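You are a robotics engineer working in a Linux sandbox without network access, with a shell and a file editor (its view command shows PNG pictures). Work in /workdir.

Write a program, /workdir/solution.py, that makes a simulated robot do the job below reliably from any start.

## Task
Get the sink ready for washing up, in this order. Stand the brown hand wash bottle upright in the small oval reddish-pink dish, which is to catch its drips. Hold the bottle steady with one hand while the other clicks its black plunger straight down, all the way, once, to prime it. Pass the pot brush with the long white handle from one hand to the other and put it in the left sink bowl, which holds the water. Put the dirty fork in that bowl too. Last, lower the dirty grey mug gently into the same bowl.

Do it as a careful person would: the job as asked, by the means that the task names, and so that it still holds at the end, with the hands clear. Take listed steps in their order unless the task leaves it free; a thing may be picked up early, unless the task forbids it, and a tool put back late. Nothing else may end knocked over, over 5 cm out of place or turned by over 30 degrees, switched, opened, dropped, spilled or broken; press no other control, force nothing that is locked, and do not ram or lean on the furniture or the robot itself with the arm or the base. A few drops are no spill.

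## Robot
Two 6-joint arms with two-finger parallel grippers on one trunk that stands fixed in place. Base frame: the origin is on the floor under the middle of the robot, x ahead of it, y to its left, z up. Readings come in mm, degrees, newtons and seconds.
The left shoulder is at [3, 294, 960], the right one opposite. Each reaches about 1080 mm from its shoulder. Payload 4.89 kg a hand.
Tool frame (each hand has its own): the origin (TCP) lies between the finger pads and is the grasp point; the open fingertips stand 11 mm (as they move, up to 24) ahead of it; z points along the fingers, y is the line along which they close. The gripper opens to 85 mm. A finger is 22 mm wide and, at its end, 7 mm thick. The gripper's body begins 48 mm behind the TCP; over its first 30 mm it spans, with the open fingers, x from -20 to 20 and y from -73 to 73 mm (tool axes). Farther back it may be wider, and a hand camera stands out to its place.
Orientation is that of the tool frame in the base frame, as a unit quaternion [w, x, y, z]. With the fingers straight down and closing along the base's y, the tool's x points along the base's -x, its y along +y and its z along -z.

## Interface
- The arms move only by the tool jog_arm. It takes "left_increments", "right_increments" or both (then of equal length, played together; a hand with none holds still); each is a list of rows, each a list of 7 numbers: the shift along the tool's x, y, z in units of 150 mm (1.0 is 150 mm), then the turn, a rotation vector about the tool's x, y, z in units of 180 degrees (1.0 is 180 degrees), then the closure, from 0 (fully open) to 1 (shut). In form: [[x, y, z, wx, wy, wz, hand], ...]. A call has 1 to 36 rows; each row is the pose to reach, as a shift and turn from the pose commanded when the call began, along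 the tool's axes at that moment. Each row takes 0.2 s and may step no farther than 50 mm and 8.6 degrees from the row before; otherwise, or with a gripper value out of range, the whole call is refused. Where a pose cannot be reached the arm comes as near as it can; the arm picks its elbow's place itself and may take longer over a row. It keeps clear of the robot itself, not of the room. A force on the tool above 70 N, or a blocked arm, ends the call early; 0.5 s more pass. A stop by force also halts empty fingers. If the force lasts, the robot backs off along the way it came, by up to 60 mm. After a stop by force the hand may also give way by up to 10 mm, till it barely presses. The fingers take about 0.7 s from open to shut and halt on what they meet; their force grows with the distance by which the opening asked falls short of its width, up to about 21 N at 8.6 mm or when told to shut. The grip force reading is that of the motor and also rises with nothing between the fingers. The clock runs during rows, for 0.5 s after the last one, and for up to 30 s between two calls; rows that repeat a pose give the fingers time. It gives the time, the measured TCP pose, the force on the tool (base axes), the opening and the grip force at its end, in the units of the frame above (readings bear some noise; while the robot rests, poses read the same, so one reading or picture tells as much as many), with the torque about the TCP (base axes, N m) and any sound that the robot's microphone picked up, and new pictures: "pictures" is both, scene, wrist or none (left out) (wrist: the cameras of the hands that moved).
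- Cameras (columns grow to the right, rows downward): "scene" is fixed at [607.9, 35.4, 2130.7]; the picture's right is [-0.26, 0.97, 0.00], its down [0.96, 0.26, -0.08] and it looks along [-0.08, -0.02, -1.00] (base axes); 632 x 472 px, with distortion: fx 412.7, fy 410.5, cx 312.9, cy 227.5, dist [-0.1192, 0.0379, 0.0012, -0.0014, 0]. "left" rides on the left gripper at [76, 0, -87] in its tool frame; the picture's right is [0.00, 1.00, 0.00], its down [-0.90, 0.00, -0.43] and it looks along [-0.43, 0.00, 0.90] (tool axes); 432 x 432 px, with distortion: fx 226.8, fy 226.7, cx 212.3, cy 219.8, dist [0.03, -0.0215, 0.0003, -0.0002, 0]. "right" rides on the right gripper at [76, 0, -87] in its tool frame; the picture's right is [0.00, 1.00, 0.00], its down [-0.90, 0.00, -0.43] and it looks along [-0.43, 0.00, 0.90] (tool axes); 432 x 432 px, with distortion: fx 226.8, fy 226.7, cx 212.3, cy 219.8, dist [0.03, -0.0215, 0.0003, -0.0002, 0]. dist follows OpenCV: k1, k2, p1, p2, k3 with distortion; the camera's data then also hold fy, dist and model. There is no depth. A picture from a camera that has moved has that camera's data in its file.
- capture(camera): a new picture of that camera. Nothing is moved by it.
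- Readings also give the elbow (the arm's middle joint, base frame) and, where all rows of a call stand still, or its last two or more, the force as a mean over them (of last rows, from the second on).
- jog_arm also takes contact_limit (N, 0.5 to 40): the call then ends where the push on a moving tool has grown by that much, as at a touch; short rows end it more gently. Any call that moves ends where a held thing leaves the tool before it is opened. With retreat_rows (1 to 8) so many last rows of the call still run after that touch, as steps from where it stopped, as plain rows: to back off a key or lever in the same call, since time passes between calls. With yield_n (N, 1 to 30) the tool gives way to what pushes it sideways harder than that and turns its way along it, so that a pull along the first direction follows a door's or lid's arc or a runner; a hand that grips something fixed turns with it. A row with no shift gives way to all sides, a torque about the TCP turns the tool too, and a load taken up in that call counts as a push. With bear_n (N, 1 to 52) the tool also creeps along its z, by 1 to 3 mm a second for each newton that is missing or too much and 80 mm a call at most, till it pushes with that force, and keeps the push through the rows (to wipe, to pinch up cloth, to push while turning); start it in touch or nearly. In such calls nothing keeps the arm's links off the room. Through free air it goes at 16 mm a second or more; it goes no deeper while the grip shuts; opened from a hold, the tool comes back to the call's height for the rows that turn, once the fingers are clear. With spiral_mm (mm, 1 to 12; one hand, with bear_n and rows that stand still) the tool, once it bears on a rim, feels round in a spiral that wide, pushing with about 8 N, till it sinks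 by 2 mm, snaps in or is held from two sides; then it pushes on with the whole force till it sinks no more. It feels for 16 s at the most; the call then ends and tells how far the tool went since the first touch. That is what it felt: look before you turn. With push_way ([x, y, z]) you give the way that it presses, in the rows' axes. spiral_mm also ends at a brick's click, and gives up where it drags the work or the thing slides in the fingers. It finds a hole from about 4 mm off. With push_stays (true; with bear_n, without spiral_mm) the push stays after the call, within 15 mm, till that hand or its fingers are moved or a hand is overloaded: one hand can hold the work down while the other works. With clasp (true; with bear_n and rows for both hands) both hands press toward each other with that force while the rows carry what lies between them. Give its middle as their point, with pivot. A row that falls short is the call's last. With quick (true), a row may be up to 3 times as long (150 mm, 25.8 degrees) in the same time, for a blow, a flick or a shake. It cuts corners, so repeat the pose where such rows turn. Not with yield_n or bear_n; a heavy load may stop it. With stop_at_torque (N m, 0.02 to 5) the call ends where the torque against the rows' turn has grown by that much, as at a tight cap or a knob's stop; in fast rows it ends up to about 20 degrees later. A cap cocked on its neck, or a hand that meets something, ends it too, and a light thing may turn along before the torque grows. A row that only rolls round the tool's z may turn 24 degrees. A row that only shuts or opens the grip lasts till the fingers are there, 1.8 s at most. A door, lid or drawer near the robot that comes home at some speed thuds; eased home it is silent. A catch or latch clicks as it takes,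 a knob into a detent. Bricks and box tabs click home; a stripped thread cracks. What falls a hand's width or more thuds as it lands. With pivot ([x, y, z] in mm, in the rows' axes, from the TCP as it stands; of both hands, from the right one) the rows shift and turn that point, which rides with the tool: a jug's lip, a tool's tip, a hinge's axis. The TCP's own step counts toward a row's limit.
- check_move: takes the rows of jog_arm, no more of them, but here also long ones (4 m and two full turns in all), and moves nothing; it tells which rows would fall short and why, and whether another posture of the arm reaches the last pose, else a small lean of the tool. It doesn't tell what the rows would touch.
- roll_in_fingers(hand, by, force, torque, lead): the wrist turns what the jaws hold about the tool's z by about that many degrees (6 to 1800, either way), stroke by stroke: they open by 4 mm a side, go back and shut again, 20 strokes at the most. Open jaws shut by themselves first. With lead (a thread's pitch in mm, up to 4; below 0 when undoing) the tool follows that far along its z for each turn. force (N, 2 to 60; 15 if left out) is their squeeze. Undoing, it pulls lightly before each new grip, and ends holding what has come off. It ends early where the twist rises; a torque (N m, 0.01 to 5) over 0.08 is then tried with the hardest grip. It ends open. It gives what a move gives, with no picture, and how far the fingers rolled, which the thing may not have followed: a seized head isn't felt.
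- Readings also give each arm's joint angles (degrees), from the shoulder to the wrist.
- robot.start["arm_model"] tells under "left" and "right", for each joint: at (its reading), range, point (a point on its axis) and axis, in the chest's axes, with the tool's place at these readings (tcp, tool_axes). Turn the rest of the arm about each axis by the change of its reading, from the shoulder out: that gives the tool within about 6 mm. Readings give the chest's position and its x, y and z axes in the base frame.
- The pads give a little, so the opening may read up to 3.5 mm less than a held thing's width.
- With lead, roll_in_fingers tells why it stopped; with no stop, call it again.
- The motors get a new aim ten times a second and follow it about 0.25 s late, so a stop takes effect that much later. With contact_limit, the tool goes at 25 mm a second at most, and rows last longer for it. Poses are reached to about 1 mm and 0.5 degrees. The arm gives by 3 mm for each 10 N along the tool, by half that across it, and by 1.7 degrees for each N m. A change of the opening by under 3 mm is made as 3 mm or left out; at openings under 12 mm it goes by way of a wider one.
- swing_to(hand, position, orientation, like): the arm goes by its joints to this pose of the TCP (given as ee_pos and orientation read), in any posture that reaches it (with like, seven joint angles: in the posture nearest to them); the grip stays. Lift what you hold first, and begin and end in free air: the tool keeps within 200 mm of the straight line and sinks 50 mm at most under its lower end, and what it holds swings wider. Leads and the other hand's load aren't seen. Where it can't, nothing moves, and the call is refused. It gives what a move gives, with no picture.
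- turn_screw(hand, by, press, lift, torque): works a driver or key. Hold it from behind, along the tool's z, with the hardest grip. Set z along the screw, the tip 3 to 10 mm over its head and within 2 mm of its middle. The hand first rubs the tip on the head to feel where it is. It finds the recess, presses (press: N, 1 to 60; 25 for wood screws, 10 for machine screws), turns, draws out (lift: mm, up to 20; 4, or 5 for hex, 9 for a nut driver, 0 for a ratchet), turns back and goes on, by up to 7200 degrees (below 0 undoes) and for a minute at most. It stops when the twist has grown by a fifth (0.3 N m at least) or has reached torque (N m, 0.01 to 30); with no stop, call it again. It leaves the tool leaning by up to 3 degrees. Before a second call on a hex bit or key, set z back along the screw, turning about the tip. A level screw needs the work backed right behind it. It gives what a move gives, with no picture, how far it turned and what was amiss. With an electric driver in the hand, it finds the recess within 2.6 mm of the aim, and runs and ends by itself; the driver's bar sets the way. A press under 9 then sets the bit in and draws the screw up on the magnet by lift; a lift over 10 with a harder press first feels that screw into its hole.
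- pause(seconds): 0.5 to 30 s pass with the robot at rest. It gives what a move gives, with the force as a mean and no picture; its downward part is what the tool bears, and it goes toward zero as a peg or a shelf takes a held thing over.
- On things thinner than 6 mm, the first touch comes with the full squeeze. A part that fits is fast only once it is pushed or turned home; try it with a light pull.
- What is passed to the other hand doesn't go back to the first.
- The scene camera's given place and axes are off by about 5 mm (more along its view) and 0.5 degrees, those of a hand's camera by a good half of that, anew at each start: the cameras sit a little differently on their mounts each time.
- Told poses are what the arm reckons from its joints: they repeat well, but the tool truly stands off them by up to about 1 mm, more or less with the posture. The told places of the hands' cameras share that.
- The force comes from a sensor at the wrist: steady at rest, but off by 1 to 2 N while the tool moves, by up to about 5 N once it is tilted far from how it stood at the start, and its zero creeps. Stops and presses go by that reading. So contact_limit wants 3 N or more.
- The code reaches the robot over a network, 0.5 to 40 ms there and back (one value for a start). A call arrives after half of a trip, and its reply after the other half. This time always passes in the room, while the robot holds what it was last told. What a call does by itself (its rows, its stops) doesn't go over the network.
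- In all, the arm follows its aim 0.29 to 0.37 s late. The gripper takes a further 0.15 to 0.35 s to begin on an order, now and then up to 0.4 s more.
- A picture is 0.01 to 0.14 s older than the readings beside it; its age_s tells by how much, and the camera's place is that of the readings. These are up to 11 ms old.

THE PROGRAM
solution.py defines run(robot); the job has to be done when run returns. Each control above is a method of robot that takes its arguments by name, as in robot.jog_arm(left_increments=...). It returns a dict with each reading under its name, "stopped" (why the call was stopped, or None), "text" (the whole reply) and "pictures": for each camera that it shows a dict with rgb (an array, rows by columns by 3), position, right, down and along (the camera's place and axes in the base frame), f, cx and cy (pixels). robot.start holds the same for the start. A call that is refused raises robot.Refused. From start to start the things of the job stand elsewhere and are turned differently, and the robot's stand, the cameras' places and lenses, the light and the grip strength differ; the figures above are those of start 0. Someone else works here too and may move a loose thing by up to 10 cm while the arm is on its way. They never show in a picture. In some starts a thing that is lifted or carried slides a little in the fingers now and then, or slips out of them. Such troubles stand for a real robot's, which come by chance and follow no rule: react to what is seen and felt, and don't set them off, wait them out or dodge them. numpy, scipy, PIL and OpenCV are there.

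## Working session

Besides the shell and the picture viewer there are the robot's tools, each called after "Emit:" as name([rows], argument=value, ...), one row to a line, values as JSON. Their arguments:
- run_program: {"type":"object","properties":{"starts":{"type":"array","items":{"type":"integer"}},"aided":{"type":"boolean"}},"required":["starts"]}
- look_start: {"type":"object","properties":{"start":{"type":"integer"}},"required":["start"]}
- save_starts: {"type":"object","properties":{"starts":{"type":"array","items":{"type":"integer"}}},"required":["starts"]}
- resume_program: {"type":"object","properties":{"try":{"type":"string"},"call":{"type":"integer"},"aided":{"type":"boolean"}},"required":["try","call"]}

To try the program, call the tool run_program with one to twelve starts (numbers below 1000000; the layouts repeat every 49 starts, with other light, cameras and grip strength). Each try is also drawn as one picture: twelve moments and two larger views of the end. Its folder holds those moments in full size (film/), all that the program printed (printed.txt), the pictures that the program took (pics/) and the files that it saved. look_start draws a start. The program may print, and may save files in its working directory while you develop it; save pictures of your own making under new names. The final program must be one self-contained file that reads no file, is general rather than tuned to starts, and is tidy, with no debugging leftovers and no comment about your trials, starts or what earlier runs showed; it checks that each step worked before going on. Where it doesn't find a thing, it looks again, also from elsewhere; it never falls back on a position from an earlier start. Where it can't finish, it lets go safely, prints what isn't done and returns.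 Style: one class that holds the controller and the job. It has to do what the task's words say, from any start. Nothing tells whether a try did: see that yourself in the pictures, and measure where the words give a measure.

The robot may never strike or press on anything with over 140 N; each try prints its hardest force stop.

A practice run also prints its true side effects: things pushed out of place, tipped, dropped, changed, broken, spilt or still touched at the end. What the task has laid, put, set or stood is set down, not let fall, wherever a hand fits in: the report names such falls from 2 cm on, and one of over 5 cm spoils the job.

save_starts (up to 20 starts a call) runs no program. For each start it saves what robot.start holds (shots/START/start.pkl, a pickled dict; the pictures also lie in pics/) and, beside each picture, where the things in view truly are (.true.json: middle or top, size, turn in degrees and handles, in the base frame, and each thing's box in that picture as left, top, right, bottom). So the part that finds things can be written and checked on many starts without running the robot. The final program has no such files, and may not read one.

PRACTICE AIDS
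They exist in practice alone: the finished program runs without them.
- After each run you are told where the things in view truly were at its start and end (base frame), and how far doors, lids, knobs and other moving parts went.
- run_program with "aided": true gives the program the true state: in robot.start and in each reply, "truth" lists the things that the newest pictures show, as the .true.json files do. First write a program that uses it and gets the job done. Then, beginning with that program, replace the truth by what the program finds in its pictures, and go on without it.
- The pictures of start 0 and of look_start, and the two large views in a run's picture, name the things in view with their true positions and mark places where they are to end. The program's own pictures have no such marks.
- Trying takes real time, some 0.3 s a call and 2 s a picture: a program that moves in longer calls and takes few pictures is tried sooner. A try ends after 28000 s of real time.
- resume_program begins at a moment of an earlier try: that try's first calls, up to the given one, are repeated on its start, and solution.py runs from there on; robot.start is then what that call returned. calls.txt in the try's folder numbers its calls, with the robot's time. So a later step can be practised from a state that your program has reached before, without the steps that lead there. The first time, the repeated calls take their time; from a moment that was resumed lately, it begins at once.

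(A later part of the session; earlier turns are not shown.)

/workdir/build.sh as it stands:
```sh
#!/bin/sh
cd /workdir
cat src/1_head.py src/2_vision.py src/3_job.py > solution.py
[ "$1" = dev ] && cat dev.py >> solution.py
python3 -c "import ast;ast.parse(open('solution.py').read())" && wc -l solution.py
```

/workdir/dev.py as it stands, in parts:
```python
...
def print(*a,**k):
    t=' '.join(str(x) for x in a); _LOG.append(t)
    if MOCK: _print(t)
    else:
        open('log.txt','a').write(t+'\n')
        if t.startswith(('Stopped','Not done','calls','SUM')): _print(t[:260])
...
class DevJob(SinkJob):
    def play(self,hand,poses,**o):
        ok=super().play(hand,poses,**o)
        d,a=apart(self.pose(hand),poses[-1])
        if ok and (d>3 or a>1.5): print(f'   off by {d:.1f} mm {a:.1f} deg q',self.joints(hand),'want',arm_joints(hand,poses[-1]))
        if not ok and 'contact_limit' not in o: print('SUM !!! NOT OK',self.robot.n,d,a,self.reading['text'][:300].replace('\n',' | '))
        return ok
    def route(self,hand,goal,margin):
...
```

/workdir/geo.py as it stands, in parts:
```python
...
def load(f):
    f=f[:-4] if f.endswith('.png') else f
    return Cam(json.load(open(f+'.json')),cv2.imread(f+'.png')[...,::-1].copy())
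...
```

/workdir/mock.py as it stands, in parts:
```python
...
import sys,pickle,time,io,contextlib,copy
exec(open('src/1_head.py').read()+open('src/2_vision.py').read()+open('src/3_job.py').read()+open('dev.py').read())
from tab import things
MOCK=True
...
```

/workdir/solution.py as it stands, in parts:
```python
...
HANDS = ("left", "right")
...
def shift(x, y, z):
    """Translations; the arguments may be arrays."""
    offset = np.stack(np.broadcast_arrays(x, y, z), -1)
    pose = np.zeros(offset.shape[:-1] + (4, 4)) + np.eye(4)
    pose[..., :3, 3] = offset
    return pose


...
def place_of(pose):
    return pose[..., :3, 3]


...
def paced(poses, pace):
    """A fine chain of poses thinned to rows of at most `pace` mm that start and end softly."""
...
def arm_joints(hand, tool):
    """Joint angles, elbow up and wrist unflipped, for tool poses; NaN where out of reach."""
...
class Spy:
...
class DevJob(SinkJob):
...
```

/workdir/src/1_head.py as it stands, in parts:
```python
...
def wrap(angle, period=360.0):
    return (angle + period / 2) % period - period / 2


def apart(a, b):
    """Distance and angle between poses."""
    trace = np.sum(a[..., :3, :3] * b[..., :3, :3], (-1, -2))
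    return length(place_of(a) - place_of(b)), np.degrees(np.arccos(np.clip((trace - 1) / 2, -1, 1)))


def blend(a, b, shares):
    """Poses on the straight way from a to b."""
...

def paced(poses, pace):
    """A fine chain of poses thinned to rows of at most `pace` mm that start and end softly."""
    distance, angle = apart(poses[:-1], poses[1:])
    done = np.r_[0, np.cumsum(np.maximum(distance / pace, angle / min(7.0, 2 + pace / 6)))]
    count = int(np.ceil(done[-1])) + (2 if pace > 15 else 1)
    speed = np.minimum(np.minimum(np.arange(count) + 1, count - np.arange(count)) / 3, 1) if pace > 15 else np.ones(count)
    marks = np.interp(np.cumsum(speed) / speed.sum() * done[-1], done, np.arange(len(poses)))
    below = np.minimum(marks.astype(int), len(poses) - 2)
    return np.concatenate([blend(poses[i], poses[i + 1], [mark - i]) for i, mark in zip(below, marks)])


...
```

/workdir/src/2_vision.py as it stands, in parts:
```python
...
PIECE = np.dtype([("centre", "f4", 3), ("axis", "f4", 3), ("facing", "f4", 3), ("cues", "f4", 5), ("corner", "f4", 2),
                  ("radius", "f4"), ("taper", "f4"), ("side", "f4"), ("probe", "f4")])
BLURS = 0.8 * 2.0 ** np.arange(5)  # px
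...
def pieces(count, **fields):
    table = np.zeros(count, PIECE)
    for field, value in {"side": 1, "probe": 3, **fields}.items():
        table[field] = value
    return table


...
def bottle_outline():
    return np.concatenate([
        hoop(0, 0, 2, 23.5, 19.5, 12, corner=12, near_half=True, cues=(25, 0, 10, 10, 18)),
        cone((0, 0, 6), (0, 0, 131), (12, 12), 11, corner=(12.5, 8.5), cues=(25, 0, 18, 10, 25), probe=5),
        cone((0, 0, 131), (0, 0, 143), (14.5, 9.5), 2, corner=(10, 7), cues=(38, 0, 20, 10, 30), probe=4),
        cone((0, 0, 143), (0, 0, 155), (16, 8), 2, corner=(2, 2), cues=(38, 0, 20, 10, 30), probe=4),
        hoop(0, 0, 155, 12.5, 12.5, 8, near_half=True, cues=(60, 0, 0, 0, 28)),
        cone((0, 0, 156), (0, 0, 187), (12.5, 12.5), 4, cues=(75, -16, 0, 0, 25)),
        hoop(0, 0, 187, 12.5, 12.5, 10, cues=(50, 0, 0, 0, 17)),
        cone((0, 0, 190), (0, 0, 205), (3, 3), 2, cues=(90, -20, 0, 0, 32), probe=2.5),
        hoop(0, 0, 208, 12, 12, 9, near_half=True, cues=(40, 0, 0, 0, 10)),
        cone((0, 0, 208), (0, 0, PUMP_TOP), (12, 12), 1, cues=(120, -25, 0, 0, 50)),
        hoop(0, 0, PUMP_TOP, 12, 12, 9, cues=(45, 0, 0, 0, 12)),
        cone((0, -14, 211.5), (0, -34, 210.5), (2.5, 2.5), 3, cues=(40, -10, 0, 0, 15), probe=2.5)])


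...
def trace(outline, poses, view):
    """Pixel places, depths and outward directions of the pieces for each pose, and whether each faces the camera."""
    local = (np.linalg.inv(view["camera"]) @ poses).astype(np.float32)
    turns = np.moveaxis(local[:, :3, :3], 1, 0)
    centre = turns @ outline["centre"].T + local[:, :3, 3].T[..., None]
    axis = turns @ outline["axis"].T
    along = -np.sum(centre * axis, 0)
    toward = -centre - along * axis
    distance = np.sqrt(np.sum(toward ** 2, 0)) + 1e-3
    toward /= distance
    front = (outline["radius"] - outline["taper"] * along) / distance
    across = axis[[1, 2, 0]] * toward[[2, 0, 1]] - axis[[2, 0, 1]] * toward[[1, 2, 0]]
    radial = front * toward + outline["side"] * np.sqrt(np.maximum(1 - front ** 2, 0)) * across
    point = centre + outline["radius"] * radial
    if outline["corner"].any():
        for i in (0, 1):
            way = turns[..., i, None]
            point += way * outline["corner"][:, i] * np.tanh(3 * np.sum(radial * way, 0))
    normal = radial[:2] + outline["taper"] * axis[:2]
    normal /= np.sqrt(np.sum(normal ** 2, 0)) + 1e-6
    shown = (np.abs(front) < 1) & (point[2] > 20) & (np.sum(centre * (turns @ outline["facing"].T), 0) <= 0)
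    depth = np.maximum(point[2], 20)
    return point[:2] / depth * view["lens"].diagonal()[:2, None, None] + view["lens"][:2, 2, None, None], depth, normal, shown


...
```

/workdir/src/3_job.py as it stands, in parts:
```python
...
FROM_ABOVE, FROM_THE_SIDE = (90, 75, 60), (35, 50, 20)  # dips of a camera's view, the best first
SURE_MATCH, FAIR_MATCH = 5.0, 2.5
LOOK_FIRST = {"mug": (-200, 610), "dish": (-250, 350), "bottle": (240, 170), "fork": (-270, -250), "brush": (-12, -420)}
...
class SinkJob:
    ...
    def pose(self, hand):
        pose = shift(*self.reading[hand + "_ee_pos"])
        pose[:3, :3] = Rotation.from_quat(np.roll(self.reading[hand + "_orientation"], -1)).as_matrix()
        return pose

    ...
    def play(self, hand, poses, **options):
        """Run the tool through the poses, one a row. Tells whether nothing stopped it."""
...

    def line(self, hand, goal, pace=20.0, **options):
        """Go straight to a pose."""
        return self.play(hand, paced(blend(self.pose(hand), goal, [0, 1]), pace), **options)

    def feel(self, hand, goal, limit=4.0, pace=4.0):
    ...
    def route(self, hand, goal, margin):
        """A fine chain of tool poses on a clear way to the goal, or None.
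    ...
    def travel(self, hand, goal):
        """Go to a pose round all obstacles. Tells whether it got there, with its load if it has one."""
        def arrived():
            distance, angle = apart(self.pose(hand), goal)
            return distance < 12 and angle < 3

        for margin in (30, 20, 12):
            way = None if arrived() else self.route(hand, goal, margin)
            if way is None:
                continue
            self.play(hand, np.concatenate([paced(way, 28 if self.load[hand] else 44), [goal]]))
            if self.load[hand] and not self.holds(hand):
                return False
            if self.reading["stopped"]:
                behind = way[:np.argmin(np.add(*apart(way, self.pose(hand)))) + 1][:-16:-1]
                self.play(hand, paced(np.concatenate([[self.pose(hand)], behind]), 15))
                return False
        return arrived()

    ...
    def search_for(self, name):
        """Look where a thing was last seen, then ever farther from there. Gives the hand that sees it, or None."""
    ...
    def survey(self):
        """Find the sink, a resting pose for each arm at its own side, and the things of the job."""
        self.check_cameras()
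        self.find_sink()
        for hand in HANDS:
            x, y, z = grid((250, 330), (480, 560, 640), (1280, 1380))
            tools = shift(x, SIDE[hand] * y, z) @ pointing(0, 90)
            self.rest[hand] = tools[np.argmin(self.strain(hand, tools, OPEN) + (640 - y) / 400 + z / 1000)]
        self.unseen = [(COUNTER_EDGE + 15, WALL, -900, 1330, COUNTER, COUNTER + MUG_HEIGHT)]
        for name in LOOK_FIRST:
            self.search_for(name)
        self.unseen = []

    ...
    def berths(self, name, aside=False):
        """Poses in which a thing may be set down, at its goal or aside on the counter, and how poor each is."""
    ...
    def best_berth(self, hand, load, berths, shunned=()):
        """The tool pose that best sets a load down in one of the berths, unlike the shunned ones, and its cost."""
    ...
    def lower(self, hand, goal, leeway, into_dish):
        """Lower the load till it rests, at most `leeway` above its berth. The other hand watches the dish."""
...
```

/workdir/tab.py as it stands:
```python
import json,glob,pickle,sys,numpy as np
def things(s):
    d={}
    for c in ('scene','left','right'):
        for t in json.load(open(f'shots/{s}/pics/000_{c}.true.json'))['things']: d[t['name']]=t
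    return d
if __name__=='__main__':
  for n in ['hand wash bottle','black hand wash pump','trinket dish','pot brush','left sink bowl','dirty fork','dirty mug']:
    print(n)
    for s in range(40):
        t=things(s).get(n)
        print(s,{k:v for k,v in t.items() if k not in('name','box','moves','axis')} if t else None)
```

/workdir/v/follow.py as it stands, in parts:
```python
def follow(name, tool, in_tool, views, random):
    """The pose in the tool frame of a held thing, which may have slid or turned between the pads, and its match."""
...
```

```bash
cd /workdir && python3 - <<'E'
p='src/2_vision.py'; s=open(p).read()
s=s.replace('''("radius", "f4"), ("taper", "f4"), ("side", "f4"), ("probe", "f4")])''','''("radius", "f4"), ("taper", "f4"), ("side", "f4"), ("probe", "f4"), ("steepest", "f4")])''')
s=s.replace('''{"side": 1, "probe": 3, **fields}''','''{"side": 1, "probe": 3, "steepest": 1e6, **fields}''')
s=s.replace('''    depth = np.maximum(point[2], 20)
''','''    shown &= along < outline["steepest"] * distance
    depth = np.maximum(point[2], 20)
''')
s=s.replace("corner=(10, 7), cues=(38, 0, 20, 10, 30), probe=4)","corner=(10, 7), cues=(38, 0, 20, 10, 30), probe=4, steepest=1)")
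s=s.replace("corner=(2, 2), cues=(38, 0, 20, 10, 30), probe=4)","corner=(2, 2), cues=(38, 0, 20, 10, 30), probe=4, steepest=0.7)")
s=s.replace("cues=(90, -20, 0, 0, 32), probe=2.5)","cues=(90, -20, 0, 0, 32), probe=2.5, steepest=0.75)")
s=s.replace("near_half=True, cues=(60, 0, 0, 0, 28))","near_half=True, cues=(60, 0, 0, 0, 20))").replace("cues=(50, 0, 0, 0, 17))","cues=(50, 0, 0, 0, 10))")
open(p,'w').write(s)
p='src/3_job.py'; s=open(p).read()
s=s.replace('''        for name in LOOK_FIRST:
            self.search_for(name)''','''        for name in ("mug", "dish", "bottle", "fork"):
            self.search_for(name)''')
s=s.replace("SURE_MATCH, FAIR_MATCH = 5.0, 2.5","SURE_MATCH, FAIR_MATCH = 5.0, 2.0")
open(p,'w').write(s)
E
python3 ve.py bottle 130 220 f | cut -c1-170
./build.sh dev; cat >> solution.py <<'E'
def run(robot):
    job=DevJob(Spy(robot)); job.sink=shift(738,-595,0.); job.rest={h:job.pose(h) for h in HANDS}
    h='right'
    job.things={'dish':shift(519,-195,910.),'mug':shift(479,69,910.)}
    job.load[h]=('bottle',np.linalg.inv(job.pose(h))@shift(979,-433,945.)@shift(7,6,0))
    def rows(base,part):
        steps=np.linalg.inv(base)@part
        return np.c_[place_of(steps)/150,Rotation.from_matrix(steps[:,:3,:3]).as_rotvec()/np.pi,np.ones(len(part))].tolist()
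    t=_tm.time(); r=robot.check_move(right_increments=[[0,0,-0.1,0,0,0,1]]); _print({k:v for k,v in r.items()},_tm.time()-t)
    r=robot.check_move(right_increments=[[0,0,0.1,0,0,0,1],[0,0,3,0,0,0,1],[0,0,0,0,0,0,1]]); _print({k:v for k,v in r.items()})
    for k in range(6):
        job.random=np.random.default_rng(k)
        goal,c=job.best_berth(h,job.load[h],job.berths('bottle'))
        way=job.route(h,shift(0,0,45)@goal,12)
        if way is None: _print('none'); continue
        P=paced(way,28); P=P[np.linspace(0,len(P)-1,min(36,len(P))).astype(int)]; q=arm_joints(h,P)
        t=_tm.time(); r=robot.check_move(right_increments=rows(job.pose(h),P)); _print(len(way),q.min(0),q.max(0),r['text'][:500],_tm.time()-t)
        if 'all' not in r['text'][:60].lower(): _print(q.round()[::3].tolist())
E
```

```text
bottle dish-far   ok 27/28 mean [ 0.4 -0. ] sd [2.3 2.3] max [7.7 5.3] yaw med 3.7 >20:3 score min 6.5 med 12.1 | false med -1.7 max 3.5 t 0.3
bottle dish-mid   ok 58/61 mean [0.1 0.1] sd [2. 2.] max [10.2  4.5] yaw med 2.1 >20:3 score min 6.1 med 12.3 | false med -0.0 max 3.7 t 0.3
bottle dish-near  ok 15/16 mean [-0.5  0.3] sd [2.4 1.4] max [4.5 2.8] yaw med 2.5 >20:1 score min 7.6 med 10.2 | false med -0.6 max 3.3 t 0.3
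bottle far        ok 34/34 mean [0.7 0.1] sd [2.4 2.7] max [8.6 8.8] yaw med 7.0 >20:10 score min 5.0 med 10.3 | false med 0.0 max 1.1 t 0.3
bottle mid        ok 64/64 mean [-0.7  0.4] sd [2.6 2.6] max [8.2 7.7] yaw med 6.5 >20:10 score min 5.1 med 9.2 | false med 0.6 max 3.0 t 0.3
bottle near       ok 17/17 mean [-0.8  0.5] sd [1.7 1.5] max [4.9 3.3] yaw med 3.1 >20:4 score min 6.2 med 9.3 | false med 0.4 max 3.0 t 0.3
  bad 11/040_spot_bottle_left dish-far [    -83.6     -45.7 -100932. ] 71 0.25 true -6.56
  bad 12/031_spot_bottle_right dish-mid [-16.9  10.2   0. ] 12 9.39 true 5.37
  bad 7/031_spot_bottle_right dish-mid [-18.8   4.5   0. ] -15 9.88 true 6.22
  bad 8/033_spot_bottle_right dish-mid [ -2.1 -16.9   0. ] 15 8.96 true 7.58
  bad 11/039_spot_bottle_right dish-near [-77.1  -0.2 -22. ] -82 0.95 true -5.51
1450 solution.py
```

Emit:
resume_program(try="012_start10", call=86)

```text
start 10: the program ran to its end; ended at 216 s after 8 calls; force stops 0; side effects: amber soap is still touched; picture: runs/013_start10/film.png
truly, at the start (base frame, mm): hand wash bottle middle [1018.0, -398.0, 1007.0], turned 11.0 degrees; trinket dish middle [519.0, -195.0, 919.0], turned -88.0 degrees; black hand wash pump middle [1018.0, -401.0, 1122.0], slid to -0.0 (shut 0.0, open 12.0); pot brush middle [739.0, -1072.0, 770.0], turned 12.0 degrees; left sink bowl top [738.0, -595.0, 751.0], turned -90.0 degrees; dirty fork middle [478.0, -791.0, 921.0], turned -91.0 degrees; dirty mug middle [479.0, 69.0, 957.0], turned 59.0 degrees
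truly, at the end (base frame, mm): hand wash bottle middle [984.0, -430.0, 1038.0], turned 11.0 degrees; trinket dish middle [519.0, -195.0, 919.0], turned -88.0 degrees; black hand wash pump middle [984.0, -432.0, 1153.0], slid to -0.0 (shut 0.0, open 12.0); pot brush middle [739.0, -1072.0, 770.0], turned 12.0 degrees; dirty fork middle [478.0, -791.0, 921.0], turned -91.0 degrees; dirty mug middle [479.0, 69.0, 957.0], turned 59.0 degrees; grey hand soap pump middle [1001.0, -520.0, 1078.0], slid to -0.0 (shut 0.0, open 12.0); silicone scrubber middle [1081.0, -460.0, 1163.0], turned -90.0 degrees; dish cloth middle [1085.0, -475.0, 1154.0], its own corners [[1032.0, -391.0, 1150.0], [1039.0, -560.0, 1151.0], [1045.0, -562.0, 1157.0], [1035.0, -394.0, 1157.0]], 53% lying open; hand soap bottle middle [1003.0, -519.0, 984.0], turned -63.0 degrees; mixing bowl middle [961.0, -238.0, 1010.0], turned -89.0 degrees; baking pan middle [922.0, -205.0, 1120.0], turned -90.0 degrees; cutlery holder middle [814.0, -295.0, 995.0], turned -90.0 degrees; dish rack middle [805.0, -174.0, 1012.0], turned -90.0 degrees; cutting board middle [1029.0, -776.0, 1046.0], turned -90.0 degrees; dish rack drip tray middle [805.0, -174.0, 918.0], turned -90.0 degrees
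truly, parts that move: black hand wash pump slides from 0 (shut) to 12 (open) mm: -0 at the start, -0 to -0 on the way, -0 at the end; utensil drawer slides from 0 (shut) to 400 (open) mm: 0 at the start, 0 to 0 on the way, 0 at the end; grey hand soap pump slides from 0 (shut) to 12 (open) mm: -0 at the start, -0 to -0 on the way, -0 at the end; pull-down spray head slides from 0 (shut) to 60 (open) mm: -0 at the start, -0 to -0 on the way, -0 at the end; tap spout turns from 0 (shut) to -75 (open) degrees: 0 at the start, 0 to 0 on the way, 0 at the end; soap dispenser pump slides from 0 (shut) to 14 (open) mm: -0 at the start, -0 to -0 on the way, -0 at the end; tap lever turns from 0 (shut) to 40 (open) degrees: 0 at the start, 0 to 0 on the way, 0 at the end; tap heat collar turns from 0 (shut) to 60 (open) degrees: 0 at the start, 0 to 0 on the way, 0 at the end
, 123.0, 169.0, 29.0, -40.0], [-37.0, -10.0, 121.0, 146.0, 24.0, -53.0], [-37.0, -16.0, 119.0, 137.0, 24.0, -53.0], [-30.0, -25.0, 133.0, 164.0, 37.0, -28.0], [-18.0, -27.0, 141.0, 178.0, 51.0, -17.0], [-15.0, -16.0, 142.0, 183.0, 39.0, -27.0]]
119 [ -52.6  -33.4   60.9   82.7   19.8 -100.7] [-14.9  47.3 142.4 183.8  37.2 -28.1] every row is in reach 1.3828883171081543
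[[-23.0, 47.0, 61.0, 157.0, 31.0, -37.0], [-25.0, 36.0, 78.0, 161.0, 30.0, -39.0], [-28.0, 25.0, 93.0, 162.0, 28.0, -43.0], [-31.0, 13.0, 106.0, 159.0, 26.0, -48.0], [-36.0, 0.0, 117.0, 148.0, 23.0, -57.0], [-42.0, -16.0, 125.0, 125.0, 21.0, -72.0], [-53.0, -31.0, 124.0, 83.0, 20.0, -101.0], [-41.0, -32.0, 136.0, 123.0, 21.0, -69.0], [-26.0, -23.0, 142.0, 165.0, 29.0, -40.0], [-15.0, -14.0, 142.0, 184.0, 37.0, -28.0]]
188 [ -41.8  -17.4   60.6   47.3   19.9 -136.2] [ -0.3  47.3 142.3 183.8  37.2 -28.1] every row is in reach 1.561084270477295
[[-23.0, 47.0, 61.0, 156.0, 31.0, -37.0], [-26.0, 36.0, 75.0, 152.0, 27.0, -45.0], [-29.0, 24.0, 88.0, 141.0, 23.0, -58.0], [-35.0, 8.0, 97.0, 111.0, 20.0, -84.0], [-40.0, -1.0, 98.0, 79.0, 21.0, -108.0], [-38.0, -4.0, 96.0, 60.0, 24.0, -124.0], [-27.0, -5.0, 95.0, 51.0, 26.0, -132.0], [-18.0, -4.0, 94.0, 48.0, 27.0, -135.0], [-7.0, -1.0, 91.0, 47.0, 28.0, -136.0], [-5.0, -7.0, 103.0, 68.0, 23.0, -120.0], [-11.0, -17.0, 124.0, 114.0, 20.0, -83.0], [-15.0, -16.0, 137.0, 163.0, 27.0, -45.0]]
133 [ -32.6  -25.    51.4   39.7   19.9 -138.2] [-14.9  47.6 142.3 183.8  37.2 -28.1] every row is in reach 2.276576519012451
[[-23.0, 48.0, 60.0, 154.0, 30.0, -39.0], [-26.0, 38.0, 66.0, 121.0, 21.0, -71.0], [-29.0, 34.0, 57.0, 64.0, 22.0, -118.0], [-30.0, 29.0, 57.0, 44.0, 27.0, -135.0], [-31.0, 18.0, 68.0, 42.0, 28.0, -137.0], [-32.0, 7.0, 79.0, 43.0, 28.0, -136.0], [-30.0, -6.0, 97.0, 58.0, 24.0, -126.0], [-26.0, -18.0, 114.0, 77.0, 21.0, -111.0], [-22.0, -25.0, 132.0, 122.0, 21.0, -74.0], [-16.0, -16.0, 142.0, 179.0, 35.0, -31.0]]
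122 [-52.3 -34.8  61.   99.4  20.  -83. ] [-14.9  47.2 142.3 183.8  37.2 -28.1] every row is in reach 1.0499331951141357
[[-23.0, 47.0, 61.0, 157.0, 31.0, -37.0], [-25.0, 36.0, 78.0, 162.0, 30.0, -38.0], [-28.0, 24.0, 94.0, 164.0, 29.0, -40.0], [-31.0, 12.0, 107.0, 163.0, 28.0, -43.0], [-36.0, -1.0, 118.0, 155.0, 25.0, -49.0], [-43.0, -18.0, 126.0, 135.0, 22.0, -61.0], [-52.0, -35.0, 128.0, 99.0, 20.0, -83.0], [-40.0, -32.0, 137.0, 135.0, 23.0, -58.0], [-25.0, -23.0, 142.0, 168.0, 31.0, -37.0], [-15.0, -14.0, 142.0, 184.0, 37.0, -28.0]]
```

```bash
cd /workdir && grep -v "^\[\[" runs/013_start10/printed.txt | cut -c1-900
```

```text
{'stopped': None, 'text': 'every row is in reach', 'every row is in reach': '', 'pictures': {}} 0.1800389289855957
{'stopped': None, 'text': 'right hand would fall short: row 2, 3 (row 2: joint 3 at its end (1 is at the shoulder); short by 274.0 mm and 0.0 degrees; another posture of the arm reaches the last pose)', 'right hand would fall short': 'row 2, 3 (row 2: joint 3 at its end (1 is at the shoulder); short by 274.0 mm and 0.0 degrees; another posture of the arm reaches the last pose)', 'pictures': {}}
121 [-38.6 -24.5  60.9 146.   25.9 -47.6] [-14.9  47.2 142.3 183.8  37.2 -28.1] every row is in reach 1.4162592887878418
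135 [-38.4 -29.2  61.1 124.4  21.8 -64. ] [-14.9  47.2 142.4 183.8  52.2 -16. ] every row is in reach 1.6473772525787354
119 [ -52.6  -33.4   60.9   82.7   19.8 -100.7] [-14.9  47.3 142.4 183.8  37.2 -28.1] every row is in reach 1.3828883171081543
188 [ -41.8  -17.4   60.6   47.3   19.9 -136.2] [ -0.3  47.3 142.3 183.8  37.2 -28.1] every row is in reach 1.561084270477295
133 [ -32.6  -25.    51.4   39.7   19.9 -138.2] [-14.9  47.6 142.3 183.8  37.2 -28.1] every row is in reach 2.276576519012451
122 [-52.3 -34.8  61.   99.4  20.  -83. ] [-14.9  47.2 142.3 183.8  37.2 -28.1] every row is in reach 1.0499331951141357
```

```bash
cd /workdir && python3 - <<'E'
p='src/1_head.py'; s=open(p).read()
s=s.replace('''def paced(poses, pace):
    """A fine chain of poses thinned to rows of at most `pace` mm that start and end softly."""
    distance, angle = apart(poses[:-1], poses[1:])
    done = np.r_[0, np.cumsum(np.maximum(distance / pace, angle / min(7.0, 2 + pace / 6)))]
''','''def paced(poses, pace, joints):
    """A fine chain of poses thinned to rows of at most `pace` mm that start and end softly and rush no joint."""
    distance, angle = apart(poses[:-1], poses[1:])
    swing = np.nan_to_num(np.abs(wrap(np.diff(joints, axis=0))).max(1))
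    done = np.r_[0, np.cumsum(np.max([distance / pace, angle / min(7.0, 2 + pace / 6), swing / 9], 0))]
''')
open(p,'w').write(s)
p='src/3_job.py'; s=open(p).read()
s=s.replace('''    def line(self, hand, goal, pace=20.0, **options):
        """Go straight to a pose."""
        return self.play(hand, paced(blend(self.pose(hand), goal, [0, 1]), pace), **options)
''','''    def follow(self, hand, way, pace, **options):
        """Go along a fine chain of poses, at most `pace` mm a row."""
        return self.play(hand, paced(way, pace, arm_joints(hand, way)), **options)

    def line(self, hand, goal, pace=20.0, **options):
        """Go straight to a pose."""
        return self.follow(hand, blend(self.pose(hand), goal, [0, 1]), pace, **options)
''')
s=s.replace("self.play(hand, np.concatenate([paced(way, 28 if self.load[hand] else 44), [goal]]))","self.play(hand, np.concatenate([paced(way, 28 if self.load[hand] else 44, arm_joints(hand, way)), [goal]]))")
s=s.replace("self.play(hand, paced(np.concatenate([[self.pose(hand)], behind]), 15))","self.follow(hand, np.concatenate([[self.pose(hand)], behind]), 15)")
s=s.replace("for margin in (30, 20, 12):","for margin in (30, 20, 12, 12):")
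open(p,'w').write(s)
p='dev.py'; s=open(p).read()
s=s.replace("""print('SUM !!! NOT OK',self.robot.n,d,a,self.reading['text'][:300].replace('\\n',' | '))""","""
            print('SUM !!! NOT OK',self.robot.n,hand,round(d),round(a),self.reading['stopped']); print(self.reading['text'])
            if not MOCK: _pk.dump((hand,poses,self.pose(hand)),open(f'notok_{self.robot.n}.pkl','wb'))""")
open(p,'w').write(s)
E
./build.sh dev; grep -n "NOT OK" -B1 -A2 dev.py; python3 mock.py l 10 22 | cut -c1-250
```

```text
1457 solution.py
47-        if not ok and 'contact_limit' not in o: 
48:            print('SUM !!! NOT OK',self.robot.n,hand,round(d),round(a),self.reading['stopped']); print(self.reading['text'])
49-            if not MOCK: _pk.dump((hand,poses,self.pose(hand)),open(f'notok_{self.robot.n}.pkl','wb'))
50-        return ok
22 sim 292s calls 136 cpu 26 bR bR bR fR mL sep ['306', '34', '12'] []
10 sim 333s calls 156 cpu 30 bR bL bR bL fR mR sep ['60', '239', '17', '46'] ['route right margin 30 FAILED 1.8s', 'route right margin 30 FAILED 3.7s']
```

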